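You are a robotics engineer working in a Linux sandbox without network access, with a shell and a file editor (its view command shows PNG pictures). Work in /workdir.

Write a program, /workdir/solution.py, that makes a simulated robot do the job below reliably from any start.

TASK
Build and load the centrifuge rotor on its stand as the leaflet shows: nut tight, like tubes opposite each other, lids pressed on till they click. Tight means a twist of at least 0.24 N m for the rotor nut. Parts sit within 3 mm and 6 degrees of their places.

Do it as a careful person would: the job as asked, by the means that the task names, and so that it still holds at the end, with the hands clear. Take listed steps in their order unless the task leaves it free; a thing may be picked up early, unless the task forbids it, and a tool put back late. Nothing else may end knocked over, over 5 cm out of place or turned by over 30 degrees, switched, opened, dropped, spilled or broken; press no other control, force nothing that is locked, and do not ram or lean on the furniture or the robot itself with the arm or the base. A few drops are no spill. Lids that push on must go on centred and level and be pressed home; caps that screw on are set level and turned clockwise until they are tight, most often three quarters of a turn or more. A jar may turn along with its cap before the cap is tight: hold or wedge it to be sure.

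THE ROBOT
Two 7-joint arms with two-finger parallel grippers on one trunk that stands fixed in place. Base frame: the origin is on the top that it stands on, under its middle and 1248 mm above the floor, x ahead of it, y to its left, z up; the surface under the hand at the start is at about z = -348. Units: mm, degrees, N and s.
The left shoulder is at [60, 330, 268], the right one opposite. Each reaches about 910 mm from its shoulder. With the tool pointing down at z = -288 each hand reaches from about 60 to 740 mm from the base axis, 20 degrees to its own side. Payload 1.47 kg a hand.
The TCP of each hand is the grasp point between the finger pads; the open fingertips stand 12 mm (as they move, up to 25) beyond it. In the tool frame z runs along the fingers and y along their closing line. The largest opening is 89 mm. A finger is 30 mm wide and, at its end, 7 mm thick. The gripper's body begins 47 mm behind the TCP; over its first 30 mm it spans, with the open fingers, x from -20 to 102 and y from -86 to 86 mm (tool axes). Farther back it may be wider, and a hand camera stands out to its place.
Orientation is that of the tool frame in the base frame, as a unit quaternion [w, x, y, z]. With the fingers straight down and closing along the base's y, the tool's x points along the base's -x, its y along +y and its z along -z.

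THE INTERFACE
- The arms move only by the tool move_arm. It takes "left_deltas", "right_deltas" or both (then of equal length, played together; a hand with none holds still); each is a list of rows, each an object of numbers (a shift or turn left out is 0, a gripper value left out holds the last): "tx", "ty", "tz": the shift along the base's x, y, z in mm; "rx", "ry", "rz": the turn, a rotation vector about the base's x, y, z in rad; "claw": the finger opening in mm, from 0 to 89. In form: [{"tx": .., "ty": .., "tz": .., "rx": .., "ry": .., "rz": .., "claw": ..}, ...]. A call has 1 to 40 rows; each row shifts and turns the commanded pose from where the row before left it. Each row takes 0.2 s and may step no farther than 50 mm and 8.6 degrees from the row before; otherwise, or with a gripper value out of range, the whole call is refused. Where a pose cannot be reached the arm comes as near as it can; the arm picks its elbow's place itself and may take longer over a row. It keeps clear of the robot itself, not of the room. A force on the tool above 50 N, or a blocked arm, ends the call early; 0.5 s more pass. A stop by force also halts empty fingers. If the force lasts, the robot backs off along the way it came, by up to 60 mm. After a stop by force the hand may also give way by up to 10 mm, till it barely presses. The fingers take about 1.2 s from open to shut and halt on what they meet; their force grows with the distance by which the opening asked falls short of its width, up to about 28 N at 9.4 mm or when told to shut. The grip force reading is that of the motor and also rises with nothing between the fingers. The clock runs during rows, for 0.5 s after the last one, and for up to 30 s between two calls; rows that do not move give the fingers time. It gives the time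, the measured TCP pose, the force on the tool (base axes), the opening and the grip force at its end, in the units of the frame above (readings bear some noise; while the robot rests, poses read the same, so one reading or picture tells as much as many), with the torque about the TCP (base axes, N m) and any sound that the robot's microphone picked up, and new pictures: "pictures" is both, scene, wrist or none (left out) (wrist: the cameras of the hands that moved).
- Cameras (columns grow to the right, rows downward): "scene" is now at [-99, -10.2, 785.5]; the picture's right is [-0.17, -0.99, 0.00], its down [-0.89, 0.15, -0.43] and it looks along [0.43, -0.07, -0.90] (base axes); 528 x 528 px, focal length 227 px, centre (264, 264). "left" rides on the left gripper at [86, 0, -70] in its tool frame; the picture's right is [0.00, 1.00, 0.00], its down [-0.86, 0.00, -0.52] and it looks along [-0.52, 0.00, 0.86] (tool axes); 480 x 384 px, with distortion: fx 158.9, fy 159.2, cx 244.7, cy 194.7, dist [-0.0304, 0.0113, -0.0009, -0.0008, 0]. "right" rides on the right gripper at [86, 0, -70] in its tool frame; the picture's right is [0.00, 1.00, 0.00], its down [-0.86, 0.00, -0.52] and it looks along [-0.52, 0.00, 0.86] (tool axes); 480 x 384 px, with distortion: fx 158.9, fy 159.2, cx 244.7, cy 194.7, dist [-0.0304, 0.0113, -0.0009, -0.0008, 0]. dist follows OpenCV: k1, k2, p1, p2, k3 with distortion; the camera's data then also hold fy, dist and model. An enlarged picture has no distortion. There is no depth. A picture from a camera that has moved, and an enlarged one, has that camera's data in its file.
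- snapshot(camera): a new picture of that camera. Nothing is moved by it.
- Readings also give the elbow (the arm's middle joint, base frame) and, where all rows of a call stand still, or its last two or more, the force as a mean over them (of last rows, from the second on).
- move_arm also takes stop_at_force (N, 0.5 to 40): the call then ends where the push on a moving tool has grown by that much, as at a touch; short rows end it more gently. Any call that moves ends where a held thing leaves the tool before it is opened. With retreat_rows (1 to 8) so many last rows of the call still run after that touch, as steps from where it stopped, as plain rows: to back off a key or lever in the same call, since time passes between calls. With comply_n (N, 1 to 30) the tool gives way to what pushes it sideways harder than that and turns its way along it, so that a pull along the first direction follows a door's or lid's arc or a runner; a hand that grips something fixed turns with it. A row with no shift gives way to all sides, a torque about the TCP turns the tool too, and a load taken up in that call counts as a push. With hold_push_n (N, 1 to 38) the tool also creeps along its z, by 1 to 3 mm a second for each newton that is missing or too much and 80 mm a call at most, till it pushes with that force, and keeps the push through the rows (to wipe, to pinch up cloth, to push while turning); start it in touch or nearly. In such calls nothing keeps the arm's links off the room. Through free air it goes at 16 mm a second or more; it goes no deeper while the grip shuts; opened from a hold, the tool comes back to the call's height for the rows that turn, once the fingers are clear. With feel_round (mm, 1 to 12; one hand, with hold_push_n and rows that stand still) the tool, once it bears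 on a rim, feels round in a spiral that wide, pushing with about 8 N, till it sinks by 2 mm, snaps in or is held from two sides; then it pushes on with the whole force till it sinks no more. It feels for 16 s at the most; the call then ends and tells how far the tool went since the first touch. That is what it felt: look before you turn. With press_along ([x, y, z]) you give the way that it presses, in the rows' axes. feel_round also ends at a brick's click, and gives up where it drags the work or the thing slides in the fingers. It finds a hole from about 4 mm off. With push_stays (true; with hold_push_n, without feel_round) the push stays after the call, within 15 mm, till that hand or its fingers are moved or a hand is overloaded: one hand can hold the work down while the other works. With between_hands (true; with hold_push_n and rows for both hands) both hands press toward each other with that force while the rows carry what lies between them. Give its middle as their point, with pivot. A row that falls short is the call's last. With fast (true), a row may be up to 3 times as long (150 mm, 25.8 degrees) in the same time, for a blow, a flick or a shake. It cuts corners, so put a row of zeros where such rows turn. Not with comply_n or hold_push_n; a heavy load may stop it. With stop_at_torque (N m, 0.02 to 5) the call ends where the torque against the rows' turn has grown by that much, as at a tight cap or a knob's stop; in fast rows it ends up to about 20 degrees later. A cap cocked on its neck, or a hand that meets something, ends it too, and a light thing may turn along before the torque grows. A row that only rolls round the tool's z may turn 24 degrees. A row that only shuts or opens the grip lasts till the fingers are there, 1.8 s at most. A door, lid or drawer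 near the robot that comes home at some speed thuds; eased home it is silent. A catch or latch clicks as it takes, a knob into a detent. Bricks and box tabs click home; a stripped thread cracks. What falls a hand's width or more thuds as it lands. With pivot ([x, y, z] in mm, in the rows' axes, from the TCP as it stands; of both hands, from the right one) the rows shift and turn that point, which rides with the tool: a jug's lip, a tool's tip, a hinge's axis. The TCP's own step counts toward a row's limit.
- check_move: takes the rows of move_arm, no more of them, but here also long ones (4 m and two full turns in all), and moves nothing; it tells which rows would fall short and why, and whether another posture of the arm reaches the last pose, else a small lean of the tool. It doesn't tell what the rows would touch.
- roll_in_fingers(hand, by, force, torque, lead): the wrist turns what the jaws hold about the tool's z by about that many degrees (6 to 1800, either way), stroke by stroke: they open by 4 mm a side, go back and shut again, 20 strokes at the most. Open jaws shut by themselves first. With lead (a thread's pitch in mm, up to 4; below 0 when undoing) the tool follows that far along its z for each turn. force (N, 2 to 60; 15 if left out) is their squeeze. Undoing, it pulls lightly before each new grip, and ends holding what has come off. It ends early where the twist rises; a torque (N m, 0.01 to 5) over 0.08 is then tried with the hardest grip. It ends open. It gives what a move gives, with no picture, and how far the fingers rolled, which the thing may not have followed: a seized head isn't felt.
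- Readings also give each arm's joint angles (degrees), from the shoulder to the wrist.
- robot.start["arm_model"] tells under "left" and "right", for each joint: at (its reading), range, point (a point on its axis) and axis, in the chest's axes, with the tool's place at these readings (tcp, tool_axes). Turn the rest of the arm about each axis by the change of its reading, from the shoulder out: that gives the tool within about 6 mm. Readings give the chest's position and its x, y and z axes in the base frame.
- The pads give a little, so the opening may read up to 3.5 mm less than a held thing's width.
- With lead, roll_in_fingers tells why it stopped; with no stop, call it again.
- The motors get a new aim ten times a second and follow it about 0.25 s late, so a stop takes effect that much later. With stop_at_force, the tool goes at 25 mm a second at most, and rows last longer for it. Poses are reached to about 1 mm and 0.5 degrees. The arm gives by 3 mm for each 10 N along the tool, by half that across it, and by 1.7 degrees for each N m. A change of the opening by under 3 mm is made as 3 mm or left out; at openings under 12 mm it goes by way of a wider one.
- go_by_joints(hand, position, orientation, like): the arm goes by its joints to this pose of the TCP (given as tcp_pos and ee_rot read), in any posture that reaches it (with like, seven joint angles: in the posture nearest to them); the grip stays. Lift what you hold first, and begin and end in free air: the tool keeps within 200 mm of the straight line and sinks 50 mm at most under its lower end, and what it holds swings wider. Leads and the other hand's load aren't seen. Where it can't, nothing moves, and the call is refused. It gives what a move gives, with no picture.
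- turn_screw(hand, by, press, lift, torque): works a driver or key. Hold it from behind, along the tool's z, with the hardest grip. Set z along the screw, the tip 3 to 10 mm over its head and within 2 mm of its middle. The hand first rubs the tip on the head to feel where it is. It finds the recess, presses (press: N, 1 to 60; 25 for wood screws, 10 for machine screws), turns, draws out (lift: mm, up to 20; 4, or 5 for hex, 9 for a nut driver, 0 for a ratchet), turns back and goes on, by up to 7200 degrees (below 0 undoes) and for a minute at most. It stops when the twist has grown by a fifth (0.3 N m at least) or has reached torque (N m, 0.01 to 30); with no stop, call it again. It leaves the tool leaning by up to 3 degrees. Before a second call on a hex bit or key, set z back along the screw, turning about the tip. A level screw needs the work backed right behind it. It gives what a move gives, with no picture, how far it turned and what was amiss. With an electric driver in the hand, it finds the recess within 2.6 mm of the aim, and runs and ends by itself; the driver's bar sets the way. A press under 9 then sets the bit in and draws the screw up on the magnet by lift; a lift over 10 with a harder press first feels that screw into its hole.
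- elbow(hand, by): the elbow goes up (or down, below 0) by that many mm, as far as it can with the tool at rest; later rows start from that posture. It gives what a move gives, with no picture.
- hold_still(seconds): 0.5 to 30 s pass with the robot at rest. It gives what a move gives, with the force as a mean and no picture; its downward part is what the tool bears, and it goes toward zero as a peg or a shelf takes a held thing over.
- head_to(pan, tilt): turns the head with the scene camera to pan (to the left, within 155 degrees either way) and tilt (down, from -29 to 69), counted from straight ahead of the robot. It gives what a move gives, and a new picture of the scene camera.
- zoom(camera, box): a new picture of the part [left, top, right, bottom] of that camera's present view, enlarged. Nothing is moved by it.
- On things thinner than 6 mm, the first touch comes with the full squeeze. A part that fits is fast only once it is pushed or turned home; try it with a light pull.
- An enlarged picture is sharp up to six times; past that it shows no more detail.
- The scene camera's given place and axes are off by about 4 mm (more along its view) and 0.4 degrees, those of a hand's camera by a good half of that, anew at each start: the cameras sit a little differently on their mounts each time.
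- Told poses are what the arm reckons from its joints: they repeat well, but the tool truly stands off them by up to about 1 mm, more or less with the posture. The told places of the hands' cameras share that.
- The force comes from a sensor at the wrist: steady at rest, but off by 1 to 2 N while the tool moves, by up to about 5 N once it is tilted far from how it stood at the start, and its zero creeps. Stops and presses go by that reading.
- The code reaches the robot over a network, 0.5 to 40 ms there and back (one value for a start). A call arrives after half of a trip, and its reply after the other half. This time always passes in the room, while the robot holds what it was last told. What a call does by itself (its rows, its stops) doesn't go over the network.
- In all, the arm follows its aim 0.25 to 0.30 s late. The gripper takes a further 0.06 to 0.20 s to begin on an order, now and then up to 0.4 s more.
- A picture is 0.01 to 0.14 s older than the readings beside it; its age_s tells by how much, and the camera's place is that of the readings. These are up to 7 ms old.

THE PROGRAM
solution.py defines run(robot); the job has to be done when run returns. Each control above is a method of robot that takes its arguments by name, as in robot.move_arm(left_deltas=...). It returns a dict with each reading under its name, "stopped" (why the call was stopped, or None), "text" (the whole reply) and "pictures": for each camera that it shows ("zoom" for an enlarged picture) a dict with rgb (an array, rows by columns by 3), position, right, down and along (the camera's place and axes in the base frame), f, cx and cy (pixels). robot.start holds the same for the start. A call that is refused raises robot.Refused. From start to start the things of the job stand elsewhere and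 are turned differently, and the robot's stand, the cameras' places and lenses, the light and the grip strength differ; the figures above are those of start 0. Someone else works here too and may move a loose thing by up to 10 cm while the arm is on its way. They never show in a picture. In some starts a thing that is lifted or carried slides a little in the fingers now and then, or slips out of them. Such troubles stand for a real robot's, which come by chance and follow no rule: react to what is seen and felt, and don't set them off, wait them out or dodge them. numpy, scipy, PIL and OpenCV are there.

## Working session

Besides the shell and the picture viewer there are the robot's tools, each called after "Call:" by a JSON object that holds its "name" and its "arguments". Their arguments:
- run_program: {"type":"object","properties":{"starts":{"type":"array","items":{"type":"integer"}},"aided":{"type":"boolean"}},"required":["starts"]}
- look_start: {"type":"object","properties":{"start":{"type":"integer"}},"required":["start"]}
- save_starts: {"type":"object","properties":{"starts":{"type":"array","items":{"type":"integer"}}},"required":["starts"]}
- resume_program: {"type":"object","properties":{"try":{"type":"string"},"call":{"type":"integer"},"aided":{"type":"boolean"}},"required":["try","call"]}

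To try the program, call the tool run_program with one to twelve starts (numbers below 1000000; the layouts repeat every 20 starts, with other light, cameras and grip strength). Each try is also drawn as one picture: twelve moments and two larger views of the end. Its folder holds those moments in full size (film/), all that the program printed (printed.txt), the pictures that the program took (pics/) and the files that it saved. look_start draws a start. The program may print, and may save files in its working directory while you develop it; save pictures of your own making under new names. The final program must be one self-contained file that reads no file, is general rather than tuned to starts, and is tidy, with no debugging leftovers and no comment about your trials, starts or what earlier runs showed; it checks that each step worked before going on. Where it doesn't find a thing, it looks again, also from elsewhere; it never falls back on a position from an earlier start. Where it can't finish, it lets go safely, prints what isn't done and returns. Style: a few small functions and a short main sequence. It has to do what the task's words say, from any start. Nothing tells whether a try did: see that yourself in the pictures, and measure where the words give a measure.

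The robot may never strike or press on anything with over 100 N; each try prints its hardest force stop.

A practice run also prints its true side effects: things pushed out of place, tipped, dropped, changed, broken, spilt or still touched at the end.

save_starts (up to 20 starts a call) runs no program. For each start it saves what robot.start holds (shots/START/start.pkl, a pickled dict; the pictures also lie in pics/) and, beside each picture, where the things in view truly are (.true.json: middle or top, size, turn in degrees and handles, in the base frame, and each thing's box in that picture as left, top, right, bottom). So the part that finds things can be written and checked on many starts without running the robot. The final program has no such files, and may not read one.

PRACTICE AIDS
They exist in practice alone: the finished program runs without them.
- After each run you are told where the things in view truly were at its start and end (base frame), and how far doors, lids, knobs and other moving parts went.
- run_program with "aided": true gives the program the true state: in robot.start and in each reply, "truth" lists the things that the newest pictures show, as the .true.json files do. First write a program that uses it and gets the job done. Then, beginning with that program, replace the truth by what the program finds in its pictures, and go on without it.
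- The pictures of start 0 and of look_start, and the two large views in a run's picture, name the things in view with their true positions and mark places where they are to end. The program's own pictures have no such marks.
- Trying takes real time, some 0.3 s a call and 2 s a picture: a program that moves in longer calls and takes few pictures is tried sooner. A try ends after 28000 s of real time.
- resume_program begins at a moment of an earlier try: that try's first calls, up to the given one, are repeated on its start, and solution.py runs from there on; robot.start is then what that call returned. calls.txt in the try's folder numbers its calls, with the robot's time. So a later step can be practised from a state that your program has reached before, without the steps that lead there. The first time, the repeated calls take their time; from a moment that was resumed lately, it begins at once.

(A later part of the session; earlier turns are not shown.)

```bash
cd /workdir && cat dev/rec.py dev/trace.py ed.py lg.py show.py; ls dev runs runs/025*
```

```text
import pickle as _pk, time as _tm
class Rec:
    """dev: records pictures + truth."""
    def __init__(s, robot):
        s.r=robot; s.Refused=robot.Refused; s.start=robot.start; s.log=[]; s.tag=''; s.state={}; s.n=0; s.t0=_tm.time(); s._t=None
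    def __getattr__(s, name):
        f=getattr(s.r,name)
        def call(**k):
            try: r=f(**k)
            except s.Refused as e: print(f'#{s.n} refused',name,e); raise
            if s.n>1600: raise RuntimeError('dev cap')
            s.n+=1; s.truth=r.get('truth') or getattr(s,'_t',None); s._t=s.truth
            s.state.update({a:b for a,b in r.items() if a.startswith(('left_','right_','time'))})
            with open('state.txt','a') as o: o.write(f"{s.n} {name} {s.tag} {r.get('time')} "+' '.join(str(r.get(a+b)) for a in ('left','right') for b in ('_tcp_pos','_width','_finger_force','_ft_force'))+'\n')
            odd=[l for l in r['text'].split('\n') if name!='zoom' and not l.startswith(('left','right','chest','head','time','hardest','stops')) and 'as much as was asked' not in l and l.strip()]
            if odd: print(f'#{s.n}   {name}:',' | '.join(odd)[:400])
            for cam,p in (r.get('pictures') or {}).items():
                p=dict(p); p['rgb']=cv2.imencode('.png',p['rgb'])[1]
                with open('rec.pkl','ab') as o: _pk.dump(dict(n=s.n,tag=s.tag,cam=k.get('camera',cam),pic=p,truth=r.get('truth'),state=dict(s.state)),o)
            return r
        return call
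np.set_printoptions(suppress=True,precision=2,linewidth=220)
_NAMES={'rotor stand':STAND,'rotor yoke':YOKE,'rotor nut':NUT,'rotor bucket':BUCKET,'slim bore adapter':SLIM_ADAPTER,'wide bore adapter':WIDE_ADAPTER,'slim culture tube':SLIM_TUBE,'wide culture tube':WIDE_TUBE,'bucket lid':LID}
_R=[None]
_print=print
def print(*a):
    if str(a[0]).startswith('Not fin'): _print(*a)
    if str(a[0]).startswith('Trying'): return
    with open('log.txt','a') as f: _print(*a,file=f)
def _six(p): return np.r_[p[:3,3],Rotation.from_matrix(p[:3,:3]).as_rotvec(degrees=True)]
def _f(v):
    if isinstance(v,np.ndarray): return str(_six(v)) if v.shape==(4,4) else (str(v) if v.size<8 else '..')
    if isinstance(v,Part): return f'<{v.shape.name} {_six(v.pose)} r{v.rating:.2f}>'
    if isinstance(v,Step): return f'[{v.shape.name}]'
    if isinstance(v,Shape): return v.name
    if isinstance(v,Arm): return v.side
    if isinstance(v,float): return '%.2f'%v
    if isinstance(v,(tuple,list)): return '('+' '.join(_f(x) for x in v)+')' if len(v)<7 and not any(isinstance(x,tuple) and len(x)==2 for x in v) else ('('+' '.join(_f(x) for x in v[:4])+')' if isinstance(v[0],Part) else '')
    if isinstance(v,(int,str)) or v is None: return str(v)
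    return ''
def _wrap(owner,name,after=None):
    fn=owner[name] if isinstance(owner,dict) else getattr(owner,name)
    def w(*a,**k):
        r=_R[0]; old=r.tag; r.tag=name
        try: out=fn(*a,**k)
        finally: r.tag=old
        print(f'#{r.n} {name}',_f(a),'->',_f(out),after(*a) if after else ''); return out
    if isinstance(owner,dict): owner[name]=w
    else: setattr(owner,name,w)
_g=globals()
_wrap(_g,'find_stand'); _wrap(_g,'refind'); _wrap(_g,'calibrate',lambda a,s:f'corr {_six(a.correction)} stand {_six(a.stand)} edge {a.room.edge:.1f}')
_wrap(Workplace,'survey',lambda p,*a:'\n   '+'\n   '.join(_f(x)+('' if x in p.known(x.shape) else ' extra') for x in sorted(p.loose,key=lambda x:x.shape.name)))
_wrap(Workplace,'suspects'); _wrap(Workplace,'examine',lambda p,s:_f(p.near(s,70)))
_wrap(_g,'approach'); _wrap(_g,'put_down')
_wrap(_g,'fetch',lambda p,*s:' '.join(f'{_f(a.held)} w{a.opening} q{np.degrees(a.joints).round()}' for a in p.arms if a.held))
_wrap(_g,'look_at_held',lambda a:_f(a.held)); _wrap(_g,'measure',lambda p,a,s,sp:'nominal '+_f(a.stand@s.seat))
_wrap(_g,'lower_into_seat',lambda a,s,g:'short %.1f'%((a.pose@a.held.pose)[2,3]-g[2,3]-s.proud))
for _n in ('tighten','press_home','reach_for'): _wrap(_g,_n)
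_si=Setback.__init__
def _sinit(s,*a): print(f'#{_R[0].n} !!',*a); _si(s,*a)
Setback.__init__=_sinit
_run=run
_steps=leaflet()
def leaflet(): return _steps[_RESUME[1]:_RESUME[2]] if _RESUME else _steps
_complete=complete
def complete(place,step):
    i=_steps.index(step)
    _pk.dump(dict(n=_R[0].n,loose=[(p.shape.name,p.pose,p.rating) for p in place.loose],seats=[s.put for s in _steps],sites=place.sites,active=place.arms.index(place.active),rack=place.rack,stand=place.stand,room=vars(place.room),
        arms=[(a.correction,a.stand,a.mount,a.lens,a.size) for a in place.arms],start={k:v for k,v in place.arms[0].robot.start.items()}),open(f'state{i}.pkl','wb'))
    print(f'== step {i} {step.shape.name} at call {_R[0].n}')
    return _complete(place,step)
try: _RESUME
except NameError: _RESUME=None
if _RESUME:
    def _init(s,robot):
        d=_pk.load(open(f'/workdir/{_RESUME[0]}/state{_RESUME[1]}.pkl','rb')); robot.start=d['start']; robot.n=d['n']
        s.arms=[Arm(robot,x) for x in ('left','right')]; now=robot.hold_still(seconds=0.5); s.room=Room(**d['room']); s.stand=d['stand']; s.rack=d['rack']; s.tried=[]; s.sites=d['sites']; s.active=s.arms[d['active']]
        for a,x in zip(s.arms,d['arms']): a.correction,a.stand,a.mount,a.lens,a.size=x; a.room=s.room; a.note(now)
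        names={x.name:x for x in KIT}; s.loose=[Part(names[n],p,r) for n,p,r in d['loose']]; s.built=_steps[:_RESUME[1]]
        for st,seat in zip(_steps,d['seats']): st.put=seat
        s.survey=s.take_bearings=lambda:None
    Workplace.__init__=_init
def run(robot):
    _R[0]=Rec(robot)
    try: _run(_R[0])
    except Exception as e:
        import traceback; print(traceback.format_exc()); _print('CRASH',repr(e)[:200]); raise SystemExit(1)
    finally: _print('calls',_R[0].n,'real',round(_tm.time()-_R[0].t0),'cpu',round(_tm.process_time()))
def edit(p,pairs):
    s=open(p).read()
    for a,b in pairs:
        if isinstance(a,tuple):
            i=s.index(a[0]); j=s.index(a[1],i) if a[1] else len(s); s=s[:i]+b+s[j:]
        else:
            assert s.count(a)==1,(p,a,s.count(a)); s=s.replace(a,b)
    open(p,'w').write(s)
"""lg.py rundir [from [to]] : compact log (poses as x,y,z/tilt@bearing)"""
import sys,re,numpy as np
from scipy.spatial.transform import Rotation as R
def short(m):
    v=[float(x) for x in m.group(1).split()]
    if len(v)!=6: return m.group(0)
    M=R.from_rotvec(v[3:],degrees=True).as_matrix(); t=np.degrees(np.arccos(np.clip(M[2,2],-1,1)))
    return '%.0f,%.0f,%.0f'%tuple(v[:3])+('' if t<2 else '/%.0f'%t+('' if t>178 else '@%.0f'%np.degrees(np.arctan2(M[1,2],M[0,2]))))
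lo,hi=(list(map(int,sys.argv[2:4]))+[0,99999][len(sys.argv[2:4]):])
n=0
for l in open('runs/'+sys.argv[1]+'/log.txt'):
    m=re.match(r'#(\d+)',l)
    if m: n=int(m.group(1))
    if not lo<=n<=hi or l.startswith('   <') or re.match(r'#\d+ (find_stand|refind|survey|fetch)',l): continue
    l=re.sub(r'\[([-\d\. ]+)\]',short,l.rstrip())
    l=re.sub(r'<[a-z ]+ (?=-?\d)','<',l).replace('( ','(').replace(' ())',')').replace('-> None','').replace('  ',' ')
    print(l[:170])
"""show.py rundir cols n1 n2-n3 ...: recorded pictures with the printed fits"""
from dl import *
import sys
d=sys.argv[1]; R=recs(d); C=corrections(d) or corrections(open(d+'/solution.py').read().split("_RESUME=('")[1].split("'")[0]); txt=open(d+'/log.txt').read().split('\n')
want=set()
for a in sys.argv[3:]:
    lo,hi=(a.split('-')*2)[:2]; want|=set(range(int(lo),int(hi)+1))
names={s.name:s for s in (*KIT,STAND)}; ims=[]
for r in R:
    if r['n'] in want:
        items=[]
        v=mkview(r,C) if r['cam']!='scene' else View(r['pic'])
        for l in txt:
            if l.startswith(f"#{r['n']} "):
                for m in re.finditer(r'<([a-z ]+) \[(.*?)\]',l):
                    P=twist(np.array(m[2].split(),float)); items.append((names[m[1]],toolpose(r)@P if 'held' in l else P))
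        im=draw(r['pic'],v,items); cv2.putText(im,f"{r['n']} {r['tag']}",(4,14),0,.5,(0,255,255),1); ims.append(im)
        if r['truth'] and r['cam']!='scene':
            T=toolpose(r); t=min(r['truth'],key=lambda t:np.linalg.norm(np.array(t['centre'])-apply(T,[0,0,50]))); print(r['n'],r['tag'],'tcp',T[:3,3],'yaw %.1f'%np.degrees(np.arctan2(T[1,0],T[0,0])),t['name'],t['centre'],t['yaw'],t['tilt'])
mont(ims,int(sys.argv[2]),'view/m.png')
dev:
collect.py
droptest.py
exp1.py
inject.py
ondrop.py
probe.py
rec.py
resume.py
trace.py
under.py

runs:
002_start1
003_start1
005_start0
006_start0
007_start0
008_start0
009_start0
010_start0
011_start1
011_start14
012_start0
012_start14
013_start0
013_start14
014_start0
014_start14
014_start16
014_start2
014_start3
014_start9
015_start1
015_start10
015_start11
015_start12
015_start13
015_start15
015_start19
015_start4
015_start5
015_start6
015_start7
015_start8
016_start19
017_start12
017_start15
017_start2
017_start3
017_start4
017_start5
017_start7
017_start9
018_start1
018_start10
018_start11
018_start13
018_start15
018_start17
018_start18
018_start19
018_start4
018_start5
018_start6
018_start8
019_start1
020_start6
021_start19
022_start1
023_start1
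024_start0
024_start1
024_start12
024_start14
024_start16
024_start2
024_start21
024_start26
024_start3
024_start39
024_start7
024_start9
025_start1
025_start2
025_start21
025_start24
025_start25
025_start27
025_start28
025_start3
025_start41
025_start7

runs/025_start1:
calls.txt
film
film.png
log.txt
pics
printed.txt
rec.pkl
solution.py
state.txt
state0.pkl
state1.pkl
state10.pkl
state11.pkl
state12.pkl
state13.pkl
state14.pkl
state15.pkl
state16.pkl
state17.pkl
state2.pkl
state3.pkl
state4.pkl
state5.pkl
state6.pkl
state7.pkl
state8.pkl
state9.pkl

runs/025_start2:
calls.txt
film
film.png
log.txt
pics
printed.txt
rec.pkl
solution.py
state.txt
state0.pkl
state1.pkl
state10.pkl
state11.pkl
state12.pkl
state13.pkl
state14.pkl
state15.pkl
state16.pkl
state17.pkl
state2.pkl
state3.pkl
state4.pkl
state5.pkl
state6.pkl
state7.pkl
state8.pkl
state9.pkl

runs/025_start21:
calls.txt
film
film.png
log.txt
pics
printed.txt
rec.pkl
solution.py
state.txt
state0.pkl
state1.pkl
state2.pkl
state3.pkl
state4.pkl
state5.pkl

runs/025_start24:
calls.txt
film
film.png
log.txt
pics
printed.txt
rec.pkl
solution.py
state.txt
state0.pkl
state1.pkl
state10.pkl
state11.pkl
state12.pkl
state13.pkl
state14.pkl
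state15.pkl
state16.pkl
state17.pkl
state2.pkl
state3.pkl
state4.pkl
state5.pkl
state6.pkl
state7.pkl
state8.pkl
state9.pkl

runs/025_start25:
calls.txt
film
film.png
log.txt
pics
printed.txt
rec.pkl
solution.py
state.txt
state0.pkl
state1.pkl
state10.pkl
state11.pkl
state12.pkl
state13.pkl
state14.pkl
state15.pkl
state16.pkl
state17.pkl
state2.pkl
state3.pkl
state4.pkl
state5.pkl
state6.pkl
state7.pkl
state8.pkl
state9.pkl

runs/025_start27:
calls.txt
film
film.png
log.txt
pics
printed.txt
rec.pkl
solution.py
state.txt
state0.pkl
state1.pkl

runs/025_start28:
calls.txt
film
film.png
log.txt
pics
printed.txt
rec.pkl
solution.py
state.txt
state0.pkl
state1.pkl
state10.pkl
state11.pkl
state12.pkl
state13.pkl
state14.pkl
state15.pkl
state16.pkl
state17.pkl
state2.pkl
state3.pkl
state4.pkl
state5.pkl
state6.pkl
state7.pkl
state8.pkl
state9.pkl

runs/025_start3:
calls.txt
film
film.png
log.txt
pics
printed.txt
rec.pkl
solution.py
state.txt
state0.pkl
state1.pkl
state10.pkl
state11.pkl
state12.pkl
state13.pkl
state14.pkl
state15.pkl
state16.pkl
state17.pkl
state2.pkl
state3.pkl
state4.pkl
state5.pkl
state6.pkl
state7.pkl
state8.pkl
state9.pkl

runs/025_start41:
calls.txt
film
film.png
log.txt
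pics
printed.txt
rec.pkl
solution.py
state.txt
state0.pkl
state1.pkl
state10.pkl
state11.pkl
state12.pkl
state13.pkl
state14.pkl
state15.pkl
state16.pkl
state17.pkl
state2.pkl
state3.pkl
state4.pkl
state5.pkl
state6.pkl
state7.pkl
state8.pkl
state9.pkl

runs/025_start7:
calls.txt
film
film.png
log.txt
pics
printed.txt
rec.pkl
solution.py
state.txt
state0.pkl
state1.pkl
```

```bash
cd /workdir && python3 lg.py 025_start21 | cut -c1-190
```

```text
#50 calibrate (left 184,1,6) corr -3,1,3 stand 186,-1,1 edge 511.8
#103 calibrate (right 186,-1,1) corr 0,1,1 stand 187,-1,-0 edge 520.3
== step 0 yoke at call 156
#175 approach (right <258,210,-1 r0.75> 0,0,20/180) -> <258,210,-1 r0.53>
#186 look_at_held (right) <-0,1,19/180 r0.52>
#187 measure (right [stand] (5 5 0.70)) -> <188,-1,-0 r0.61> nominal 187,-1,-0
#191 lower_into_seat (right [yoke] 188,-1,84) -> short -0.4
#195 measure (right [yoke] (4 4 6)) -> <188,-1,83 r0.51> nominal 188,-1,84
== step 1 nut at call 195
#215 approach (left <349,481,-0 r0.79> 0,0,28/180) -> <349,480,0 r0.81>
#227 look_at_held (left) <-0,-1,28/180 r0.78>
#228 measure (left [stand] (5 5 0.70)) -> <187,-1,1 r0.85> nominal 186,-1,1
#232 lower_into_seat (left [nut] 187,-1,113) -> short -0.2
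#236 measure (left [nut] (4 4 13.50)) -> <186,-2,121 r0.82> nominal 187,-1,113
#244 reach_for ([nut]) -> left
#245  roll_in_fingers: fingers rolled: 1080.0 | strokes: 7
#246  roll_in_fingers: fingers rolled: 930.0 | strokes: 6
#247  roll_in_fingers: fingers rolled: 132.0 | strokes: 3 | stopped: the twist at the wrist rose to the torque asked for
#249 tighten ([nut]) 
#251 measure (left [nut] (4 4 6)) -> <186,-1,113 r0.88> nominal 186,-2,113
== step 2 bucket at call 251
#257 suspects ( bucket) -> (<112,226,-0 r0.65> <-41,10,-0 r0.32> <461,-103,88/180 r0.29> <380,93,-0 r0.29>)
#273 examine (<112,226,-0 r0.65>) (<112,225,-1 r0.79>)
#289 approach (left <371,366,0 r0.76> 0,0,97/180) -> <370,366,0 r0.69>
#298 look_at_held (left) <-1,-0,97/180 r0.76>
#299 measure (left [yoke] (5 5 0.70)) -> <187,-2,84 r0.66> nominal 187,-2,85
#304  move_arm: the left tool went since the first touch: [-0.6, 2.5, -3.8] | stopped in row 10 (left hand): it sank and bears again, or is held from two sides; the comma
#304 lower_into_seat (left [bucket] 179,69,30) -> short 4.3
#311 look_at_held (left) <-0,1,99/179 r0.64>
#312 measure (left [yoke] (5 5 0.70)) -> <187,-2,84 r0.66> nominal 187,-2,85
#317 lower_into_seat (left [bucket] 179,69,30) -> short 4.6
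#324 look_at_held (left) <-2,-1,99/179 r0.65>
#325 measure (left [yoke] (5 5 0.70)) -> <186,-1,84 r0.65> nominal 187,-2,85
#330 lower_into_seat (left [bucket] 178,70,30) -> short 0.6
#334 measure (left [bucket] (4 4 6)) -> <178,70,31 r0.72> nominal 178,70,30
== step 3 bucket at call 334
#348 approach (left <248,408,-0 r0.75> 0,0,99/170@-120) -> <247,407,1 r0.69>
#351  go_by_joints: heard: thud | stopped (left hand): the held thing left the tool; the commanded pose is now the measured one
#351 !! the bucket slipped out of the fingers
#357 suspects ( bucket) -> (<374,567,24/90@-140 r0.46> <77,243,88/180 r0.41> <572,335,88/180 r0.34> <115,282,-0 r0.28>)
#372 examine (<374,567,24/90@-140 r0.46>) (<300,499,23/90@42 r0.80>)
#382 !! the bucket is not where it was
#386 refused go_by_joints it found no way there; nothing moved
#386 refused go_by_joints it found no way there; nothing moved
#387 refused go_by_joints it found no way there; nothing moved
#388 refused go_by_joints it found no way there; nothing moved
#388 refused go_by_joints it found no way there; nothing moved
#389 refused go_by_joints it found no way there; nothing moved
#393 suspects ( bucket) -> (<214,428,-0 r0.67> <229,411,88/180 r0.27> <52,408,24/90@-30 r0.21> <476,422,24/90@-90 r0.20>)
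#408 examine (<214,428,-0 r0.67>) (<214,428,-1 r0.78>)
#421 approach (left <214,428,-1 r0.78> 0,0,99/170@75) -> <213,429,0 r0.70>
#425  go_by_joints: heard: thud | stopped (left hand): the held thing left the tool; the commanded pose is now the measured one
#425 !! the bucket slipped out of the fingers
#431 suspects ( bucket) -> (<104,423,24/90@50 r0.32> <555,338,88/180 r0.30> <80,239,88/180 r0.28> <116,282,-0 r0.25>)
#445 examine (<104,423,24/90@50 r0.32>) (<167,495,25/91@-125 r0.44>)
#451 refused go_by_joints it found no way there; nothing moved
#452 refused go_by_joints it found no way there; nothing moved
#452 refused go_by_joints it found no way there; nothing moved
#453 refused go_by_joints it found no way there; nothing moved
#454 refused go_by_joints it found no way there; nothing moved
#454 refused go_by_joints it found no way there; nothing moved
#454 refused go_by_joints it found no way there; nothing moved
#455 refused go_by_joints it found no way there; nothing moved
#456 refused go_by_joints it found no way there; nothing moved
#456 refused go_by_joints it found no way there; nothing moved
#457 refused go_by_joints it found no way there; nothing moved
#464 approach (left <112,225,-1 r0.79> 0,0,101/160@90) -> <111,225,-0 r0.66>
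#474 look_at_held (left) <34,0,94/160@-180 r0.81>
#475 measure (left [yoke] (5 5 0.70)) -> <186,-1,84 r0.63> nominal 187,-2,85
#479 lower_into_seat (left [bucket] 194,-72,30) -> short 0.4
#483 measure (left [bucket] (4 4 6)) -> <194,-72,30 r0.66> nominal 194,-72,30
== step 4 bucket at call 483
#498 approach (left <300,499,23/90@42 r0.80> -9,-5,37/115@28) -> <300,500,24/90@42 r0.75>
#509 look_at_held (left) <-29,-0,25/115@-0 r0.71>
#513 put_down (left 336,364,-0 ) 
#528 approach (left <336,364,-0 r1.00> 0,0,99/170@-135) -> <336,364,0 r0.66>
#531  go_by_joints: heard: thud
#532  go_by_joints: stopped (left hand): the held thing left the tool; the commanded pose is now the measured one
#532 !! the bucket slipped out of the fingers
#544 approach (left <167,495,25/91@-125 r0.44> 9,-3,25/54@160) -> <166,495,25/90@-125 r0.44>
#554 look_at_held (left) <25,0,-7/54@180 r0.50>
#556 !! something is in the way of the bucket
#565 look_at_held (left) <25,-0,-7/55@180 r0.52>
#567 !! something is in the way of the bucket
#576 look_at_held (left) <25,0,-7/55@180 r0.53>
#580 put_down (left 166,495,25/90@-125) 
#594 approach (left <166,495,25/90@-125 r1.00> 10,-3,27/65@160) -> <168,492,25/90@-125 r0.42>
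#604 look_at_held (left) <29,0,-1/66@-180 r0.60>
#608 put_down (left 336,408,24/90@-90 ) 
#631 !! something is in the way of the fingers at the bucket
#655 !! something is in the way of the fingers at the bucket
#679 !! something is in the way of the fingers at the bucket
#704 approach (left <339,409,23/90@-90 r0.58> 10,-0,37/115@178) -> <339,408,24/90@-90 r0.73>
#716 look_at_held (left) <-31,-0,25/115@0 r0.69>
#720 put_down (left 336,364,-0 ) 
#742 approach (right <336,364,-0 r1.00> 0,0,99/170@-45) -> <337,363,-1 r0.58>
#754 look_at_held (right) <19,1,97/170@-179 r0.66>
#755 measure (right [yoke] (5 5 0.70)) -> <188,-1,83 r0.54> nominal 188,-1,84
#760 lower_into_seat (right [bucket] 117,-9,29) -> short 3.4
#769 look_at_held (right) <23,0,95/167@180 r0.59>
#770 measure (right [yoke] (5 5 0.70)) -> <187,-1,83 r0.55> nominal 188,-1,84
#775 lower_into_seat (right [bucket] 116,-9,29) -> short 5.3
#784 look_at_held (right) <26,-1,94/164@178 r0.58>
#785 measure (right [yoke] (5 5 0.70)) -> <187,-1,83 r0.56> nominal 188,-1,84
#790  move_arm: the right tool went since the first touch: [-1.0, -0.4, -5.5] | stopped in row 10 (right hand): it sank and bears again, or is held from two sides; the co
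#790 lower_into_seat (right [bucket] 116,-9,29) -> short -0.2
#794 measure (right [bucket] (4 4 6)) -> <115,-9,29 r0.65> nominal 116,-9,29
== step 5 bucket at call 794
#794 !! the bucket is out of reach
#801 suspects ( bucket) -> (<-116,-16,24/90@0 r0.26> <56,10,-0 r0.23> <40,14,88/180 r0.20> <-98,15,24/90@10 r0.19> <373,-73,-0 r0.18> <366,-82,24/90@-100 r0.17>)
#815 refused go_by_joints it found no way there; nothing moved
#816 refused go_by_joints it found no way there; nothing moved
#817 refused go_by_joints it found no way there; nothing moved
#818 refused go_by_joints it found no way there; nothing moved
#818 refused go_by_joints it found no way there; nothing moved
#818 refused go_by_joints it found no way there; nothing moved
#819 refused go_by_joints it found no way there; nothing moved
#820 refused go_by_joints it found no way there; nothing moved
#820 refused go_by_joints it found no way there; nothing moved
#821 refused go_by_joints it found no way there; nothing moved
#822 refused go_by_joints it found no way there; nothing moved
#822 refused go_by_joints it found no way there; nothing moved
#822 refused go_by_joints it found no way there; nothing moved
#823 refused go_by_joints it found no way there; nothing moved
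#824 refused go_by_joints it found no way there; nothing moved
#824 refused go_by_joints it found no way there; nothing moved
#825 refused go_by_joints it found no way there; nothing moved
#828 examine (<-116,-16,24/90@0 r0.26>) ()
#830 refused go_by_joints it found no way there; nothing moved
#830 refused go_by_joints it found no way there; nothing moved
#830 refused go_by_joints it found no way there; nothing moved
#831 refused go_by_joints it found no way there; nothing moved
#833 refused go_by_joints it found no way there; nothing moved
#833 refused go_by_joints it found no way there; nothing moved
#833 refused go_by_joints it found no way there; nothing moved
#834 refused go_by_joints it found no way there; nothing moved
#835 refused go_by_joints it found no way there; nothing moved
#836 refused go_by_joints it found no way there; nothing moved
#836 refused go_by_joints it found no way there; nothing moved
#837 refused go_by_joints it found no way there; nothing moved
#838 refused go_by_joints it found no way there; nothing moved
#838 refused go_by_joints it found no way there; nothing moved
#839 refused go_by_joints it found no way there; nothing moved
#841 refused go_by_joints it found no way there; nothing moved
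#842 refused go_by_joints it found no way there; nothing moved
#842 refused go_by_joints it found no way there; nothing moved
#843 refused go_by_joints it found no way there; nothing moved
#845 refused go_by_joints it found no way there; nothing moved
#845 refused go_by_joints it found no way there; nothing moved
#845 refused go_by_joints it found no way there; nothing moved
#847 refused go_by_joints it found no way there; nothing moved
#847 refused go_by_joints it found no way there; nothing moved
#847 refused go_by_joints it found no way there; nothing moved
#848 !! the right arm finds no way to [158.  9. 215.]
#849 refused go_by_joints it found no way there; nothing moved
#849 refused go_by_joints it found no way there; nothing moved
#849 refused go_by_joints it found no way there; nothing moved
#851 refused go_by_joints it found no way there; nothing moved
#852 refused go_by_joints it found no way there; nothing moved
#852 refused go_by_joints it found no way there; nothing moved
#862 examine (<56,10,-0 r0.23>) ()
#870 suspects ( bucket) -> (<274,83,88/180 r0.53> <-138,-414,88/180 r0.39> <48,-32,24/90@-180 r0.19> <58,14,-0 r0.17>)
#886 examine (<274,83,88/180 r0.53>) ()
#906 examine (<-138,-414,88/180 r0.39>) ()
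#915 suspects ( bucket) -> (<364,-385,24/90@-180 r0.36> <355,-400,88/180 r0.26> <-57,-28,24/90@0 r0.24> <514,-342,-0 r0.22>)
#927 examine (<364,-385,24/90@-180 r0.36>) (<276,-406,5 r0.68>)
#941 examine (<355,-400,88/180 r0.26>) ()
#957 suspects ( bucket) -> (<331,-68,88/180 r0.35> <45,29,24/90@-180 r0.30> <-50,6,-0 r0.27> <-78,16,24/90@20 r0.22>)
#973 examine (<331,-68,88/180 r0.35>) ()
#976 refused go_by_joints it found no way there; nothing moved
#977 refused go_by_joints it found no way there; nothing moved
#978 refused go_by_joints it found no way there; nothing moved
#982 refused go_by_joints it found no way there; nothing moved
#983 refused go_by_joints it found no way there; nothing moved
#984 refused go_by_joints it found no way there; nothing moved
#988 refused go_by_joints it found no way there; nothing moved
#988 refused go_by_joints it found no way there; nothing moved
#988 refused go_by_joints it found no way there; nothing moved
#999 refused go_by_joints it found no way there; nothing moved
#999 refused go_by_joints it found no way there; nothing moved
#999 refused go_by_joints it found no way there; nothing moved
#1000 refused go_by_joints it found no way there; nothing moved
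#1004 refused go_by_joints it found no way there; nothing moved
#1011 examine (<45,29,24/90@-180 r0.30>) ()
#1016 suspects ( bucket) -> (<-69,13,24/90@10 r0.42> <145,-108,88/180 r0.40> <417,-140,88/180 r0.38> <404,380,88/180 r0.33>)
#1035 examine (<-69,13,24/90@10 r0.42>) (<39,26,17/87@-177 r0.27>)
#1035 !! the bucket is out of reach
#1042 suspects ( bucket) -> (<-138,215,-0 r0.52> <-138,240,88/180 r0.52> <-84,-17,-0 r0.50> <-80,17,88/180 r0.44>)
#1057 examine (<-138,215,-0 r0.52>) ()
#1073 examine (<-138,240,88/180 r0.52>) ()
#1080 suspects ( bucket) -> (<331,-69,88/180 r0.37> <44,30,24/90@-180 r0.27> <61,22,24/90@170 r0.22> <-22,-22,-0 r0.21>)
#1096 examine (<331,-69,88/180 r0.37>) ()
#1099 refused go_by_joints it found no way there; nothing moved
#1100 refused go_by_joints it found no way there; nothing moved
#1101 refused go_by_joints it found no way there; nothing moved
#1105 refused go_by_joints it found no way there; nothing moved
#1106 refused go_by_joints it found no way there; nothing moved
#1107 refused go_by_joints it found no way there; nothing moved
#1119  go_by_joints: stopped (left hand): the arm was blocked (arm near the robot's body); the commanded pose is now the measured one
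#1119 !! the left arm was stopped on its way: stopped (left hand): the arm was blocked (arm near the robot's body); the commanded pose is now the measured one
#1119 examine (<44,30,24/90@-180 r0.27>) (<49,25,25/91@179 r0.28>)
#1119 !! the bucket is out of reach
#1124 suspects ( bucket) -> (<-77,-6,88/180 r0.44> <-142,267,-0 r0.42> <-91,6,-0 r0.37> <-82,-21,-0 r0.33>)
#1134 refused go_by_joints it found no way there; nothing moved
#1135 refused go_by_joints it found no way there; nothing moved
#1135 refused go_by_joints it found no way there; nothing moved
#1136 refused go_by_joints it found no way there; nothing moved
#1137 refused go_by_joints it found no way there; nothing moved
#1137 refused go_by_joints it found no way there; nothing moved
#1138 refused go_by_joints it found no way there; nothing moved
#1139 refused go_by_joints it found no way there; nothing moved
#1139 refused go_by_joints it found no way there; nothing moved
#1140 refused go_by_joints it found no way there; nothing moved
#1141 refused go_by_joints it found no way there; nothing moved
#1141 refused go_by_joints it found no way there; nothing moved
#1141 refused go_by_joints it found no way there; nothing moved
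#1142 refused go_by_joints it found no way there; nothing moved
#1143 refused go_by_joints it found no way there; nothing moved
#1143 refused go_by_joints it found no way there; nothing moved
#1144 refused go_by_joints it found no way there; nothing moved
#1147 examine (<-77,-6,88/180 r0.44>) ()
#1148 refused go_by_joints it found no way there; nothing moved
#1148 refused go_by_joints it found no way there; nothing moved
#1149 refused go_by_joints it found no way there; nothing moved
#1150 refused go_by_joints it found no way there; nothing moved
#1150 refused go_by_joints it found no way there; nothing moved
#1151 refused go_by_joints it found no way there; nothing moved
#1154 refused go_by_joints it found no way there; nothing moved
< truncated lines 229-325 >
... there; nothing moved
#1307 refused go_by_joints it found no way there; nothing moved
#1307 refused go_by_joints it found no way there; nothing moved
#1308 refused go_by_joints it found no way there; nothing moved
#1308 refused go_by_joints it found no way there; nothing moved
#1308 refused go_by_joints it found no way there; nothing moved
#1309 refused go_by_joints it found no way there; nothing moved
#1309 refused go_by_joints it found no way there; nothing moved
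#1309 refused go_by_joints it found no way there; nothing moved
#1310 refused go_by_joints it found no way there; nothing moved
#1311 !! the right arm finds no way to [-43. -2. 99.]
#1325 refused go_by_joints it found no way there; nothing moved
#1326 refused go_by_joints it found no way there; nothing moved
#1326 refused go_by_joints it found no way there; nothing moved
#1327 refused go_by_joints it found no way there; nothing moved
#1333 refused go_by_joints it found no way there; nothing moved
#1334 refused go_by_joints it found no way there; nothing moved
#1334 refused go_by_joints it found no way there; nothing moved
#1335 refused go_by_joints it found no way there; nothing moved
#1340 refused go_by_joints it found no way there; nothing moved
#1341 refused go_by_joints it found no way there; nothing moved
#1341 refused go_by_joints it found no way there; nothing moved
#1342 refused go_by_joints it found no way there; nothing moved
#1347 refused go_by_joints it found no way there; nothing moved
#1348 refused go_by_joints it found no way there; nothing moved
#1348 refused go_by_joints it found no way there; nothing moved
#1349 refused go_by_joints it found no way there; nothing moved
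#1356 refused go_by_joints it found no way there; nothing moved
#1356 refused go_by_joints it found no way there; nothing moved
#1357 refused go_by_joints it found no way there; nothing moved
#1358 refused go_by_joints it found no way there; nothing moved
#1358 refused go_by_joints it found no way there; nothing moved
#1359 refused go_by_joints it found no way there; nothing moved
#1360 !! the left arm finds no way to [-43. -2. 99.]
#1362 refused go_by_joints it found no way there; nothing moved
#1362 refused go_by_joints it found no way there; nothing moved
#1363 refused go_by_joints it found no way there; nothing moved
#1364 refused go_by_joints it found no way there; nothing moved
#1364 refused go_by_joints it found no way there; nothing moved
#1369 refused go_by_joints it found no way there; nothing moved
#1369 refused go_by_joints it found no way there; nothing moved
#1369 refused go_by_joints it found no way there; nothing moved
#1382 refused go_by_joints it found no way there; nothing moved
#1382 refused go_by_joints it found no way there; nothing moved
#1383 refused go_by_joints it found no way there; nothing moved
#1384 refused go_by_joints it found no way there; nothing moved
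#1384 refused go_by_joints it found no way there; nothing moved
#1385 refused go_by_joints it found no way there; nothing moved
#1386 refused go_by_joints it found no way there; nothing moved
#1386 refused go_by_joints it found no way there; nothing moved
#1386 refused go_by_joints it found no way there; nothing moved
#1387 refused go_by_joints it found no way there; nothing moved
#1388 refused go_by_joints it found no way there; nothing moved
#1388 refused go_by_joints it found no way there; nothing moved
#1389 refused go_by_joints it found no way there; nothing moved
#1389 refused go_by_joints it found no way there; nothing moved
#1389 refused go_by_joints it found no way there; nothing moved
#1390 !! the right arm finds no way to [-43. -2. 99.]
#1404 refused go_by_joints it found no way there; nothing moved
#1405 refused go_by_joints it found no way there; nothing moved
#1405 refused go_by_joints it found no way there; nothing moved
#1406 refused go_by_joints it found no way there; nothing moved
#1412 refused go_by_joints it found no way there; nothing moved
#1413 refused go_by_joints it found no way there; nothing moved
#1413 refused go_by_joints it found no way there; nothing moved
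#1414 refused go_by_joints it found no way there; nothing moved
#1419 refused go_by_joints it found no way there; nothing moved
#1420 refused go_by_joints it found no way there; nothing moved
#1420 refused go_by_joints it found no way there; nothing moved
#1421 refused go_by_joints it found no way there; nothing moved
#1426 refused go_by_joints it found no way there; nothing moved
#1427 refused go_by_joints it found no way there; nothing moved
#1427 refused go_by_joints it found no way there; nothing moved
#1428 refused go_by_joints it found no way there; nothing moved
#1435 refused go_by_joints it found no way there; nothing moved
#1435 refused go_by_joints it found no way there; nothing moved
#1436 refused go_by_joints it found no way there; nothing moved
#1437 refused go_by_joints it found no way there; nothing moved
#1437 refused go_by_joints it found no way there; nothing moved
#1438 refused go_by_joints it found no way there; nothing moved
#1439 !! the left arm finds no way to [-43. -2. 99.]
#1441 refused go_by_joints it found no way there; nothing moved
#1441 refused go_by_joints it found no way there; nothing moved
#1441 refused go_by_joints it found no way there; nothing moved
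#1443 refused go_by_joints it found no way there; nothing moved
#1443 refused go_by_joints it found no way there; nothing moved
#1443 refused go_by_joints it found no way there; nothing moved
#1444 refused go_by_joints it found no way there; nothing moved
#1450 refused go_by_joints it found no way there; nothing moved
#1450 refused go_by_joints it found no way there; nothing moved
#1450 refused go_by_joints it found no way there; nothing moved
#1451 refused go_by_joints it found no way there; nothing moved
#1452 refused go_by_joints it found no way there; nothing moved
#1452 refused go_by_joints it found no way there; nothing moved
#1466 refused go_by_joints it found no way there; nothing moved
#1466 refused go_by_joints it found no way there; nothing moved
#1467 refused go_by_joints it found no way there; nothing moved
#1469 refused go_by_joints it found no way there; nothing moved
#1469 refused go_by_joints it found no way there; nothing moved
#1469 refused go_by_joints it found no way there; nothing moved
#1470 refused go_by_joints it found no way there; nothing moved
#1470 refused go_by_joints it found no way there; nothing moved
#1470 refused go_by_joints it found no way there; nothing moved
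#1471 refused go_by_joints it found no way there; nothing moved
#1471 refused go_by_joints it found no way there; nothing moved
#1471 refused go_by_joints it found no way there; nothing moved
#1472 !! the right arm finds no way to [-43. -2. 99.]
#1485 refused go_by_joints it found no way there; nothing moved
#1486 refused go_by_joints it found no way there; nothing moved
#1486 refused go_by_joints it found no way there; nothing moved
#1487 refused go_by_joints it found no way there; nothing moved
#1493 refused go_by_joints it found no way there; nothing moved
#1494 refused go_by_joints it found no way there; nothing moved
#1494 refused go_by_joints it found no way there; nothing moved
#1495 refused go_by_joints it found no way there; nothing moved
#1500 refused go_by_joints it found no way there; nothing moved
#1501 refused go_by_joints it found no way there; nothing moved
#1501 refused go_by_joints it found no way there; nothing moved
#1502 refused go_by_joints it found no way there; nothing moved
#1507 refused go_by_joints it found no way there; nothing moved
#1508 refused go_by_joints it found no way there; nothing moved
#1508 refused go_by_joints it found no way there; nothing moved
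#1509 refused go_by_joints it found no way there; nothing moved
#1516 refused go_by_joints it found no way there; nothing moved
#1516 refused go_by_joints it found no way there; nothing moved
#1517 refused go_by_joints it found no way there; nothing moved
#1518 refused go_by_joints it found no way there; nothing moved
#1518 refused go_by_joints it found no way there; nothing moved
#1519 refused go_by_joints it found no way there; nothing moved
#1520 !! the left arm finds no way to [-43. -2. 99.]
#1522 refused go_by_joints it found no way there; nothing moved
#1522 refused go_by_joints it found no way there; nothing moved
#1522 refused go_by_joints it found no way there; nothing moved
#1524 refused go_by_joints it found no way there; nothing moved
#1524 refused go_by_joints it found no way there; nothing moved
#1524 refused go_by_joints it found no way there; nothing moved
#1529 refused go_by_joints it found no way there; nothing moved
#1529 refused go_by_joints it found no way there; nothing moved
#1529 refused go_by_joints it found no way there; nothing moved
#1542 refused go_by_joints it found no way there; nothing moved
#1542 refused go_by_joints it found no way there; nothing moved
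#1542 refused go_by_joints it found no way there; nothing moved
#1544 refused go_by_joints it found no way there; nothing moved
#1544 refused go_by_joints it found no way there; nothing moved
#1544 refused go_by_joints it found no way there; nothing moved
#1545 refused go_by_joints it found no way there; nothing moved
#1546 refused go_by_joints it found no way there; nothing moved
#1547 refused go_by_joints it found no way there; nothing moved
#1547 refused go_by_joints it found no way there; nothing moved
#1548 refused go_by_joints it found no way there; nothing moved
#1549 !! the right arm finds no way to [-43. -2. 99.]
#1567 refused go_by_joints it found no way there; nothing moved
#1568 refused go_by_joints it found no way there; nothing moved
#1568 refused go_by_joints it found no way there; nothing moved
#1569 refused go_by_joints it found no way there; nothing moved
#1574 refused go_by_joints it found no way there; nothing moved
#1575 refused go_by_joints it found no way there; nothing moved
#1575 refused go_by_joints it found no way there; nothing moved
#1576 refused go_by_joints it found no way there; nothing moved
#1582 refused go_by_joints it found no way there; nothing moved
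#1582 refused go_by_joints it found no way there; nothing moved
#1583 refused go_by_joints it found no way there; nothing moved
#1584 refused go_by_joints it found no way there; nothing moved
#1584 refused go_by_joints it found no way there; nothing moved
#1585 refused go_by_joints it found no way there; nothing moved
#1590 refused go_by_joints it found no way there; nothing moved
#1591 refused go_by_joints it found no way there; nothing moved
#1591 refused go_by_joints it found no way there; nothing moved
#1592 refused go_by_joints it found no way there; nothing moved
#1599 refused go_by_joints it found no way there; nothing moved
#1599 refused go_by_joints it found no way there; nothing moved
#1600 refused go_by_joints it found no way there; nothing moved
#1601 refused go_by_joints it found no way there; nothing moved
#1601 refused go_by_joints it found no way there; nothing moved
Traceback (most recent call last):
 File "solution.py", line 790, in follow
  reply = self.robot.go_by_joints(hand=self.side, position=pose[:3, 3].tolist(),
 File "solution.py", line 1500, in call
  try: r=f(**k)
      ~^^^^^
Refused: it found no way there; nothing moved

During handling of the above exception, another exception occurred:

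Traceback (most recent call last):
 File "solution.py", line 790, in follow
  reply = self.robot.go_by_joints(hand=self.side, position=pose[:3, 3].tolist(),
 File "solution.py", line 1500, in call
  try: r=f(**k)
      ~^^^^^
Refused: it found no way there; nothing moved

During handling of the above exception, another exception occurred:

Traceback (most recent call last):
 File "solution.py", line 790, in follow
  reply = self.robot.go_by_joints(hand=self.side, position=pose[:3, 3].tolist(),
 File "solution.py", line 1500, in call
  try: r=f(**k)
      ~^^^^^
Refused: it found no way there; nothing moved

During handling of the above exception, another exception occurred:

Traceback (most recent call last):
 File "solution.py", line 1581, in run
  try: _run(_R[0])
     ~~~~^^^^^^^
 File "solution.py", line 1482, in run
  complete(place, step)
  ~~~~~~~~^^^^^^^^^^^^^
 File "solution.py", line 1598, in complete
  return _comp(place,step)
 File "solution.py", line 1567, in complete
  return _complete(place,step)
 File "solution.py", line 1466, in complete
  deliver(place, step)
  ~~~~~~~^^^^^^^^^^^^^
 File "solution.py", line 1388, in deliver
  arm = fetch(place, place.known(step.shape), step)
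 File "solution.py", line 1541, in w
  try: out=fn(*a,**k)
       ~~^^^^^^^^
 File "solution.py", line 1221, in fetch
  arm.source = approach(place, arm, part, grip)
         ~~~~~~~~^^^^^^^^^^^^^^^^^^^^^^^^
 File "solution.py", line 1541, in w
  try: out=fn(*a,**k)
       ~~^^^^^^^^
 File "solution.py", line 1179, in approach
  arm.travel(tool, max(place.room.bench + LOOK_HEIGHT - tool[2, 3], rise))
  ~~~~~~~~~~^^^^^^^^^^^^^^^^^^^^^^^^^^^^^^^^^^^^^^^^^^^^^^^^^^^^^^^^^^^^^^
 File "solution.py", line 811, in travel
  self.follow(route + descent[1:])
  ~~~~~~~~~~~^^^^^^^^^^^^^^^^^^^^^
 File "solution.py", line 794, in follow
  self.follow([(self.joints + joints) / 2, joints], splits - 1)
  ~~~~~~~~~~~^^^^^^^^^^^^^^^^^^^^^^^^^^^^^^^^^^^^^^^^^^^^^^^^^^
 File "solution.py", line 794, in follow
  self.follow([(self.joints + joints) / 2, joints], splits - 1)
  ~~~~~~~~~~~^^^^^^^^^^^^^^^^^^^^^^^^^^^^^^^^^^^^^^^^^^^^^^^^^^
 File "solution.py", line 795, in follow
  elif self.move(pose) or np.linalg.norm(self.pose[:3, 3] - pose[:3, 3]) > 8:
     ~~~~~~~~~^^^^^^
 File "solution.py", line 685, in move
  if stopped := self.rows([row] * min(40, count - done), **options)["stopped"]:
         ~~~~~~~~~^^^^^^^^^^^^^^^^^^^^^^^^^^^^^^^^^^^^^^^^^^
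 File "solution.py", line 676, in rows
  return self.note(self.robot.move_arm(**{self.side + "_deltas": rows}, **options))
           ~~~~~~~~~~~~~~~~~~~^^^^^^^^^^^^^^^^^^^^^^^^^^^^^^^^^^^^^^^^^^^^
 File "solution.py", line 1502, in call
  if s.n>1600: raise RuntimeError('dev cap')
         ^^^^^^^^^^^^^^^^^^^^^^^^^^^^^
RuntimeError: dev cap
```

```bash
cd /workdir && for r in "346,352" "419,426" "526,533"; do sed -n "${r}p" runs/025_start21/state.txt | cut -c1-130; echo; done; for d in runs/015* runs/018* runs/024* runs/025*; do f=$d/log.txt; [ -f $f ] && echo "$d: $(grep -c 'slipped out' $f) $(grep 'slipped out' $f | sed 's/.*!! the //; s/ slipped.*//' | tr '\n' ',')"; done
```

```text
346 zoom approach None None None None None None None None None
347 move_arm approach 644.5 [247.5, 406.9, 116.1] 64.0 0.0 [0.5, 0.0, -0.2] [-129.1, -849.9, 339.9] 88.9 0.0 [0.3, 0.2, 0.1]
348 move_arm approach 645.9 [247.5, 407.2, 99.4] 64.0 0.0 [0.3, 0.3, -0.2] [-129.1, -849.9, 339.9] 88.9 0.0 [0.1, 0.1, 0.2]
349 move_arm fetch 648.0 [247.6, 407.2, 99.5] 47.5 27.0 [0.2, 0.2, 0.2] [-129.1, -849.9, 339.9] 88.9 0.0 [0.2, 0.1, 0.1]
350 move_arm fetch 650.2 [247.4, 407.2, 170.3] 47.5 27.7 [0.1, 0.1, -2.1] [-129.1, -849.9, 340.0] 88.9 0.1 [0.2, 0.0, 0.0]
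351 go_by_joints  651.5 [247.5, 407.2, 236.0] 12.3 1.5 [0.5, -0.2, 0.1] [-129.1, -849.9, 339.9] 88.9 0.1 [0.1, 0.0, 0.0]
352 go_by_joints  652.6 [247.9, 407.1, 310.1] 0.0 20.6 [0.5, 0.5, -0.5] [-129.1, -849.9, 340.0] 88.9 0.1 [0.1, 0.0, 0.1]

419 zoom approach None None None None None None None None None
420 move_arm approach 775.9 [213.0, 428.5, 117.2] 64.0 0.0 [0.1, 0.6, -0.4] [-129.1, -849.9, 339.9] 88.9 0.0 [0.3, 0.0, 0.1]
421 move_arm approach 777.2 [213.1, 428.8, 99.3] 64.0 0.0 [0.2, 0.3, 0.0] [-129.1, -849.9, 339.9] 88.9 0.2 [0.0, -0.1, 0.1]
422 move_arm fetch 778.8 [213.0, 429.3, 99.3] 47.3 27.1 [0.5, 0.1, -0.1] [-129.1, -849.9, 339.9] 88.9 0.1 [0.1, 0.0, 0.0]
423 move_arm fetch 781.0 [213.2, 429.0, 169.7] 47.3 27.4 [0.4, 0.4, -1.7] [-129.1, -849.9, 340.0] 88.9 0.0 [0.2, 0.0, -0.1]
424 go_by_joints  782.1 [212.8, 428.6, 236.4] 47.3 27.5 [0.4, 0.5, -1.7] [-129.1, -849.9, 340.0] 88.9 0.0 [0.2, 0.0, 0.0]
425 go_by_joints  783.3 [226.6, 438.2, 303.1] 15.2 1.6 [0.1, 0.6, -0.3] [-129.1, -849.8, 339.9] 88.9 0.1 [0.3, 0.0, 0.0]
426 go_by_joints  784.2 [228.0, 439.4, 309.6] 0.0 23.0 [0.1, 0.3, -0.1] [-129.1, -849.9, 339.9] 88.9 0.1 [0.2, 0.1, 0.0]

526 zoom approach None None None None None None None None None
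527 move_arm approach 939.6 [335.4, 363.3, 116.5] 64.9 0.1 [0.5, -0.2, -0.1] [-129.1, -849.9, 339.9] 88.9 0.1 [-0.1, 0.4, 0.1]
528 move_arm approach 941.0 [335.7, 363.4, 99.2] 64.9 0.0 [0.0, 0.1, -0.3] [-129.1, -849.9, 339.9] 88.9 0.1 [0.0, 0.3, 0.1]
529 move_arm fetch 943.2 [335.9, 363.5, 99.2] 47.5 27.5 [0.5, 0.0, -0.1] [-129.1, -849.9, 339.9] 88.9 0.0 [-0.1, 0.3, 0.1]
530 move_arm fetch 945.1 [335.8, 363.2, 168.9] 47.5 27.2 [0.1, -0.1, -1.4] [-129.1, -849.9, 340.0] 88.9 0.0 [-0.1, 0.3, 0.2]
531 go_by_joints  946.2 [336.1, 363.6, 236.7] 41.6 1.4 [0.1, 0.1, -0.3] [-129.1, -849.9, 340.0] 88.9 0.1 [-0.1, 0.4, 0.0]
532 go_by_joints  946.8 [336.2, 363.6, 236.7] 17.2 0.9 [0.2, 0.0, -0.2] [-129.1, -849.9, 339.9] 88.9 0.0 [-0.1, 0.2, 0.0]
533 move_arm fetch 950.0 [336.1, 363.6, 236.5] 64.0 0.1 [0.2, 0.2, -0.1] [-129.1, -849.9, 339.9] 88.9 0.0 [-0.1, 0.3, 0.0]

runs/015_start1: 0 
runs/015_start10: 0 
runs/015_start11: 0 
runs/015_start12: 0 
runs/015_start13: 0 
runs/015_start15: 0 
runs/015_start19: 0 
runs/015_start4: 0 
runs/015_start5: 0 
runs/015_start6: 0 
runs/015_start7: 0 
runs/015_start8: 0 
runs/018_start1: 1 bucket,
runs/018_start10: 1 wide adapter,
runs/018_start11: 0 
runs/018_start13: 1 wide adapter,
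runs/018_start15: 2 bucket,wide adapter,
runs/018_start17: 2 wide tube,wide tube,
runs/018_start18: 0 
runs/018_start19: 0 
runs/018_start4: 0 
runs/018_start5: 3 bucket,bucket,bucket,
runs/018_start6: 0 
runs/018_start8: 0 
runs/024_start0: 0 
runs/024_start1: 2 wide tube,wide tube,
runs/024_start12: 2 bucket,wide tube,
runs/024_start14: 1 wide tube,
runs/024_start16: 0 
runs/024_start2: 0 
runs/024_start21: 0 
runs/024_start26: 0 
runs/024_start3: 0 
runs/024_start39: 0 
runs/024_start7: 0 
runs/024_start9: 0 
runs/025_start1: 0 
runs/025_start2: 0 
runs/025_start21: 3 bucket,bucket,bucket,
runs/025_start24: 0 
runs/025_start25: 0 
runs/025_start27: 0 
runs/025_start28: 1 bucket,
runs/025_start3: 0 
runs/025_start41: 0 
runs/025_start7: 0 
```

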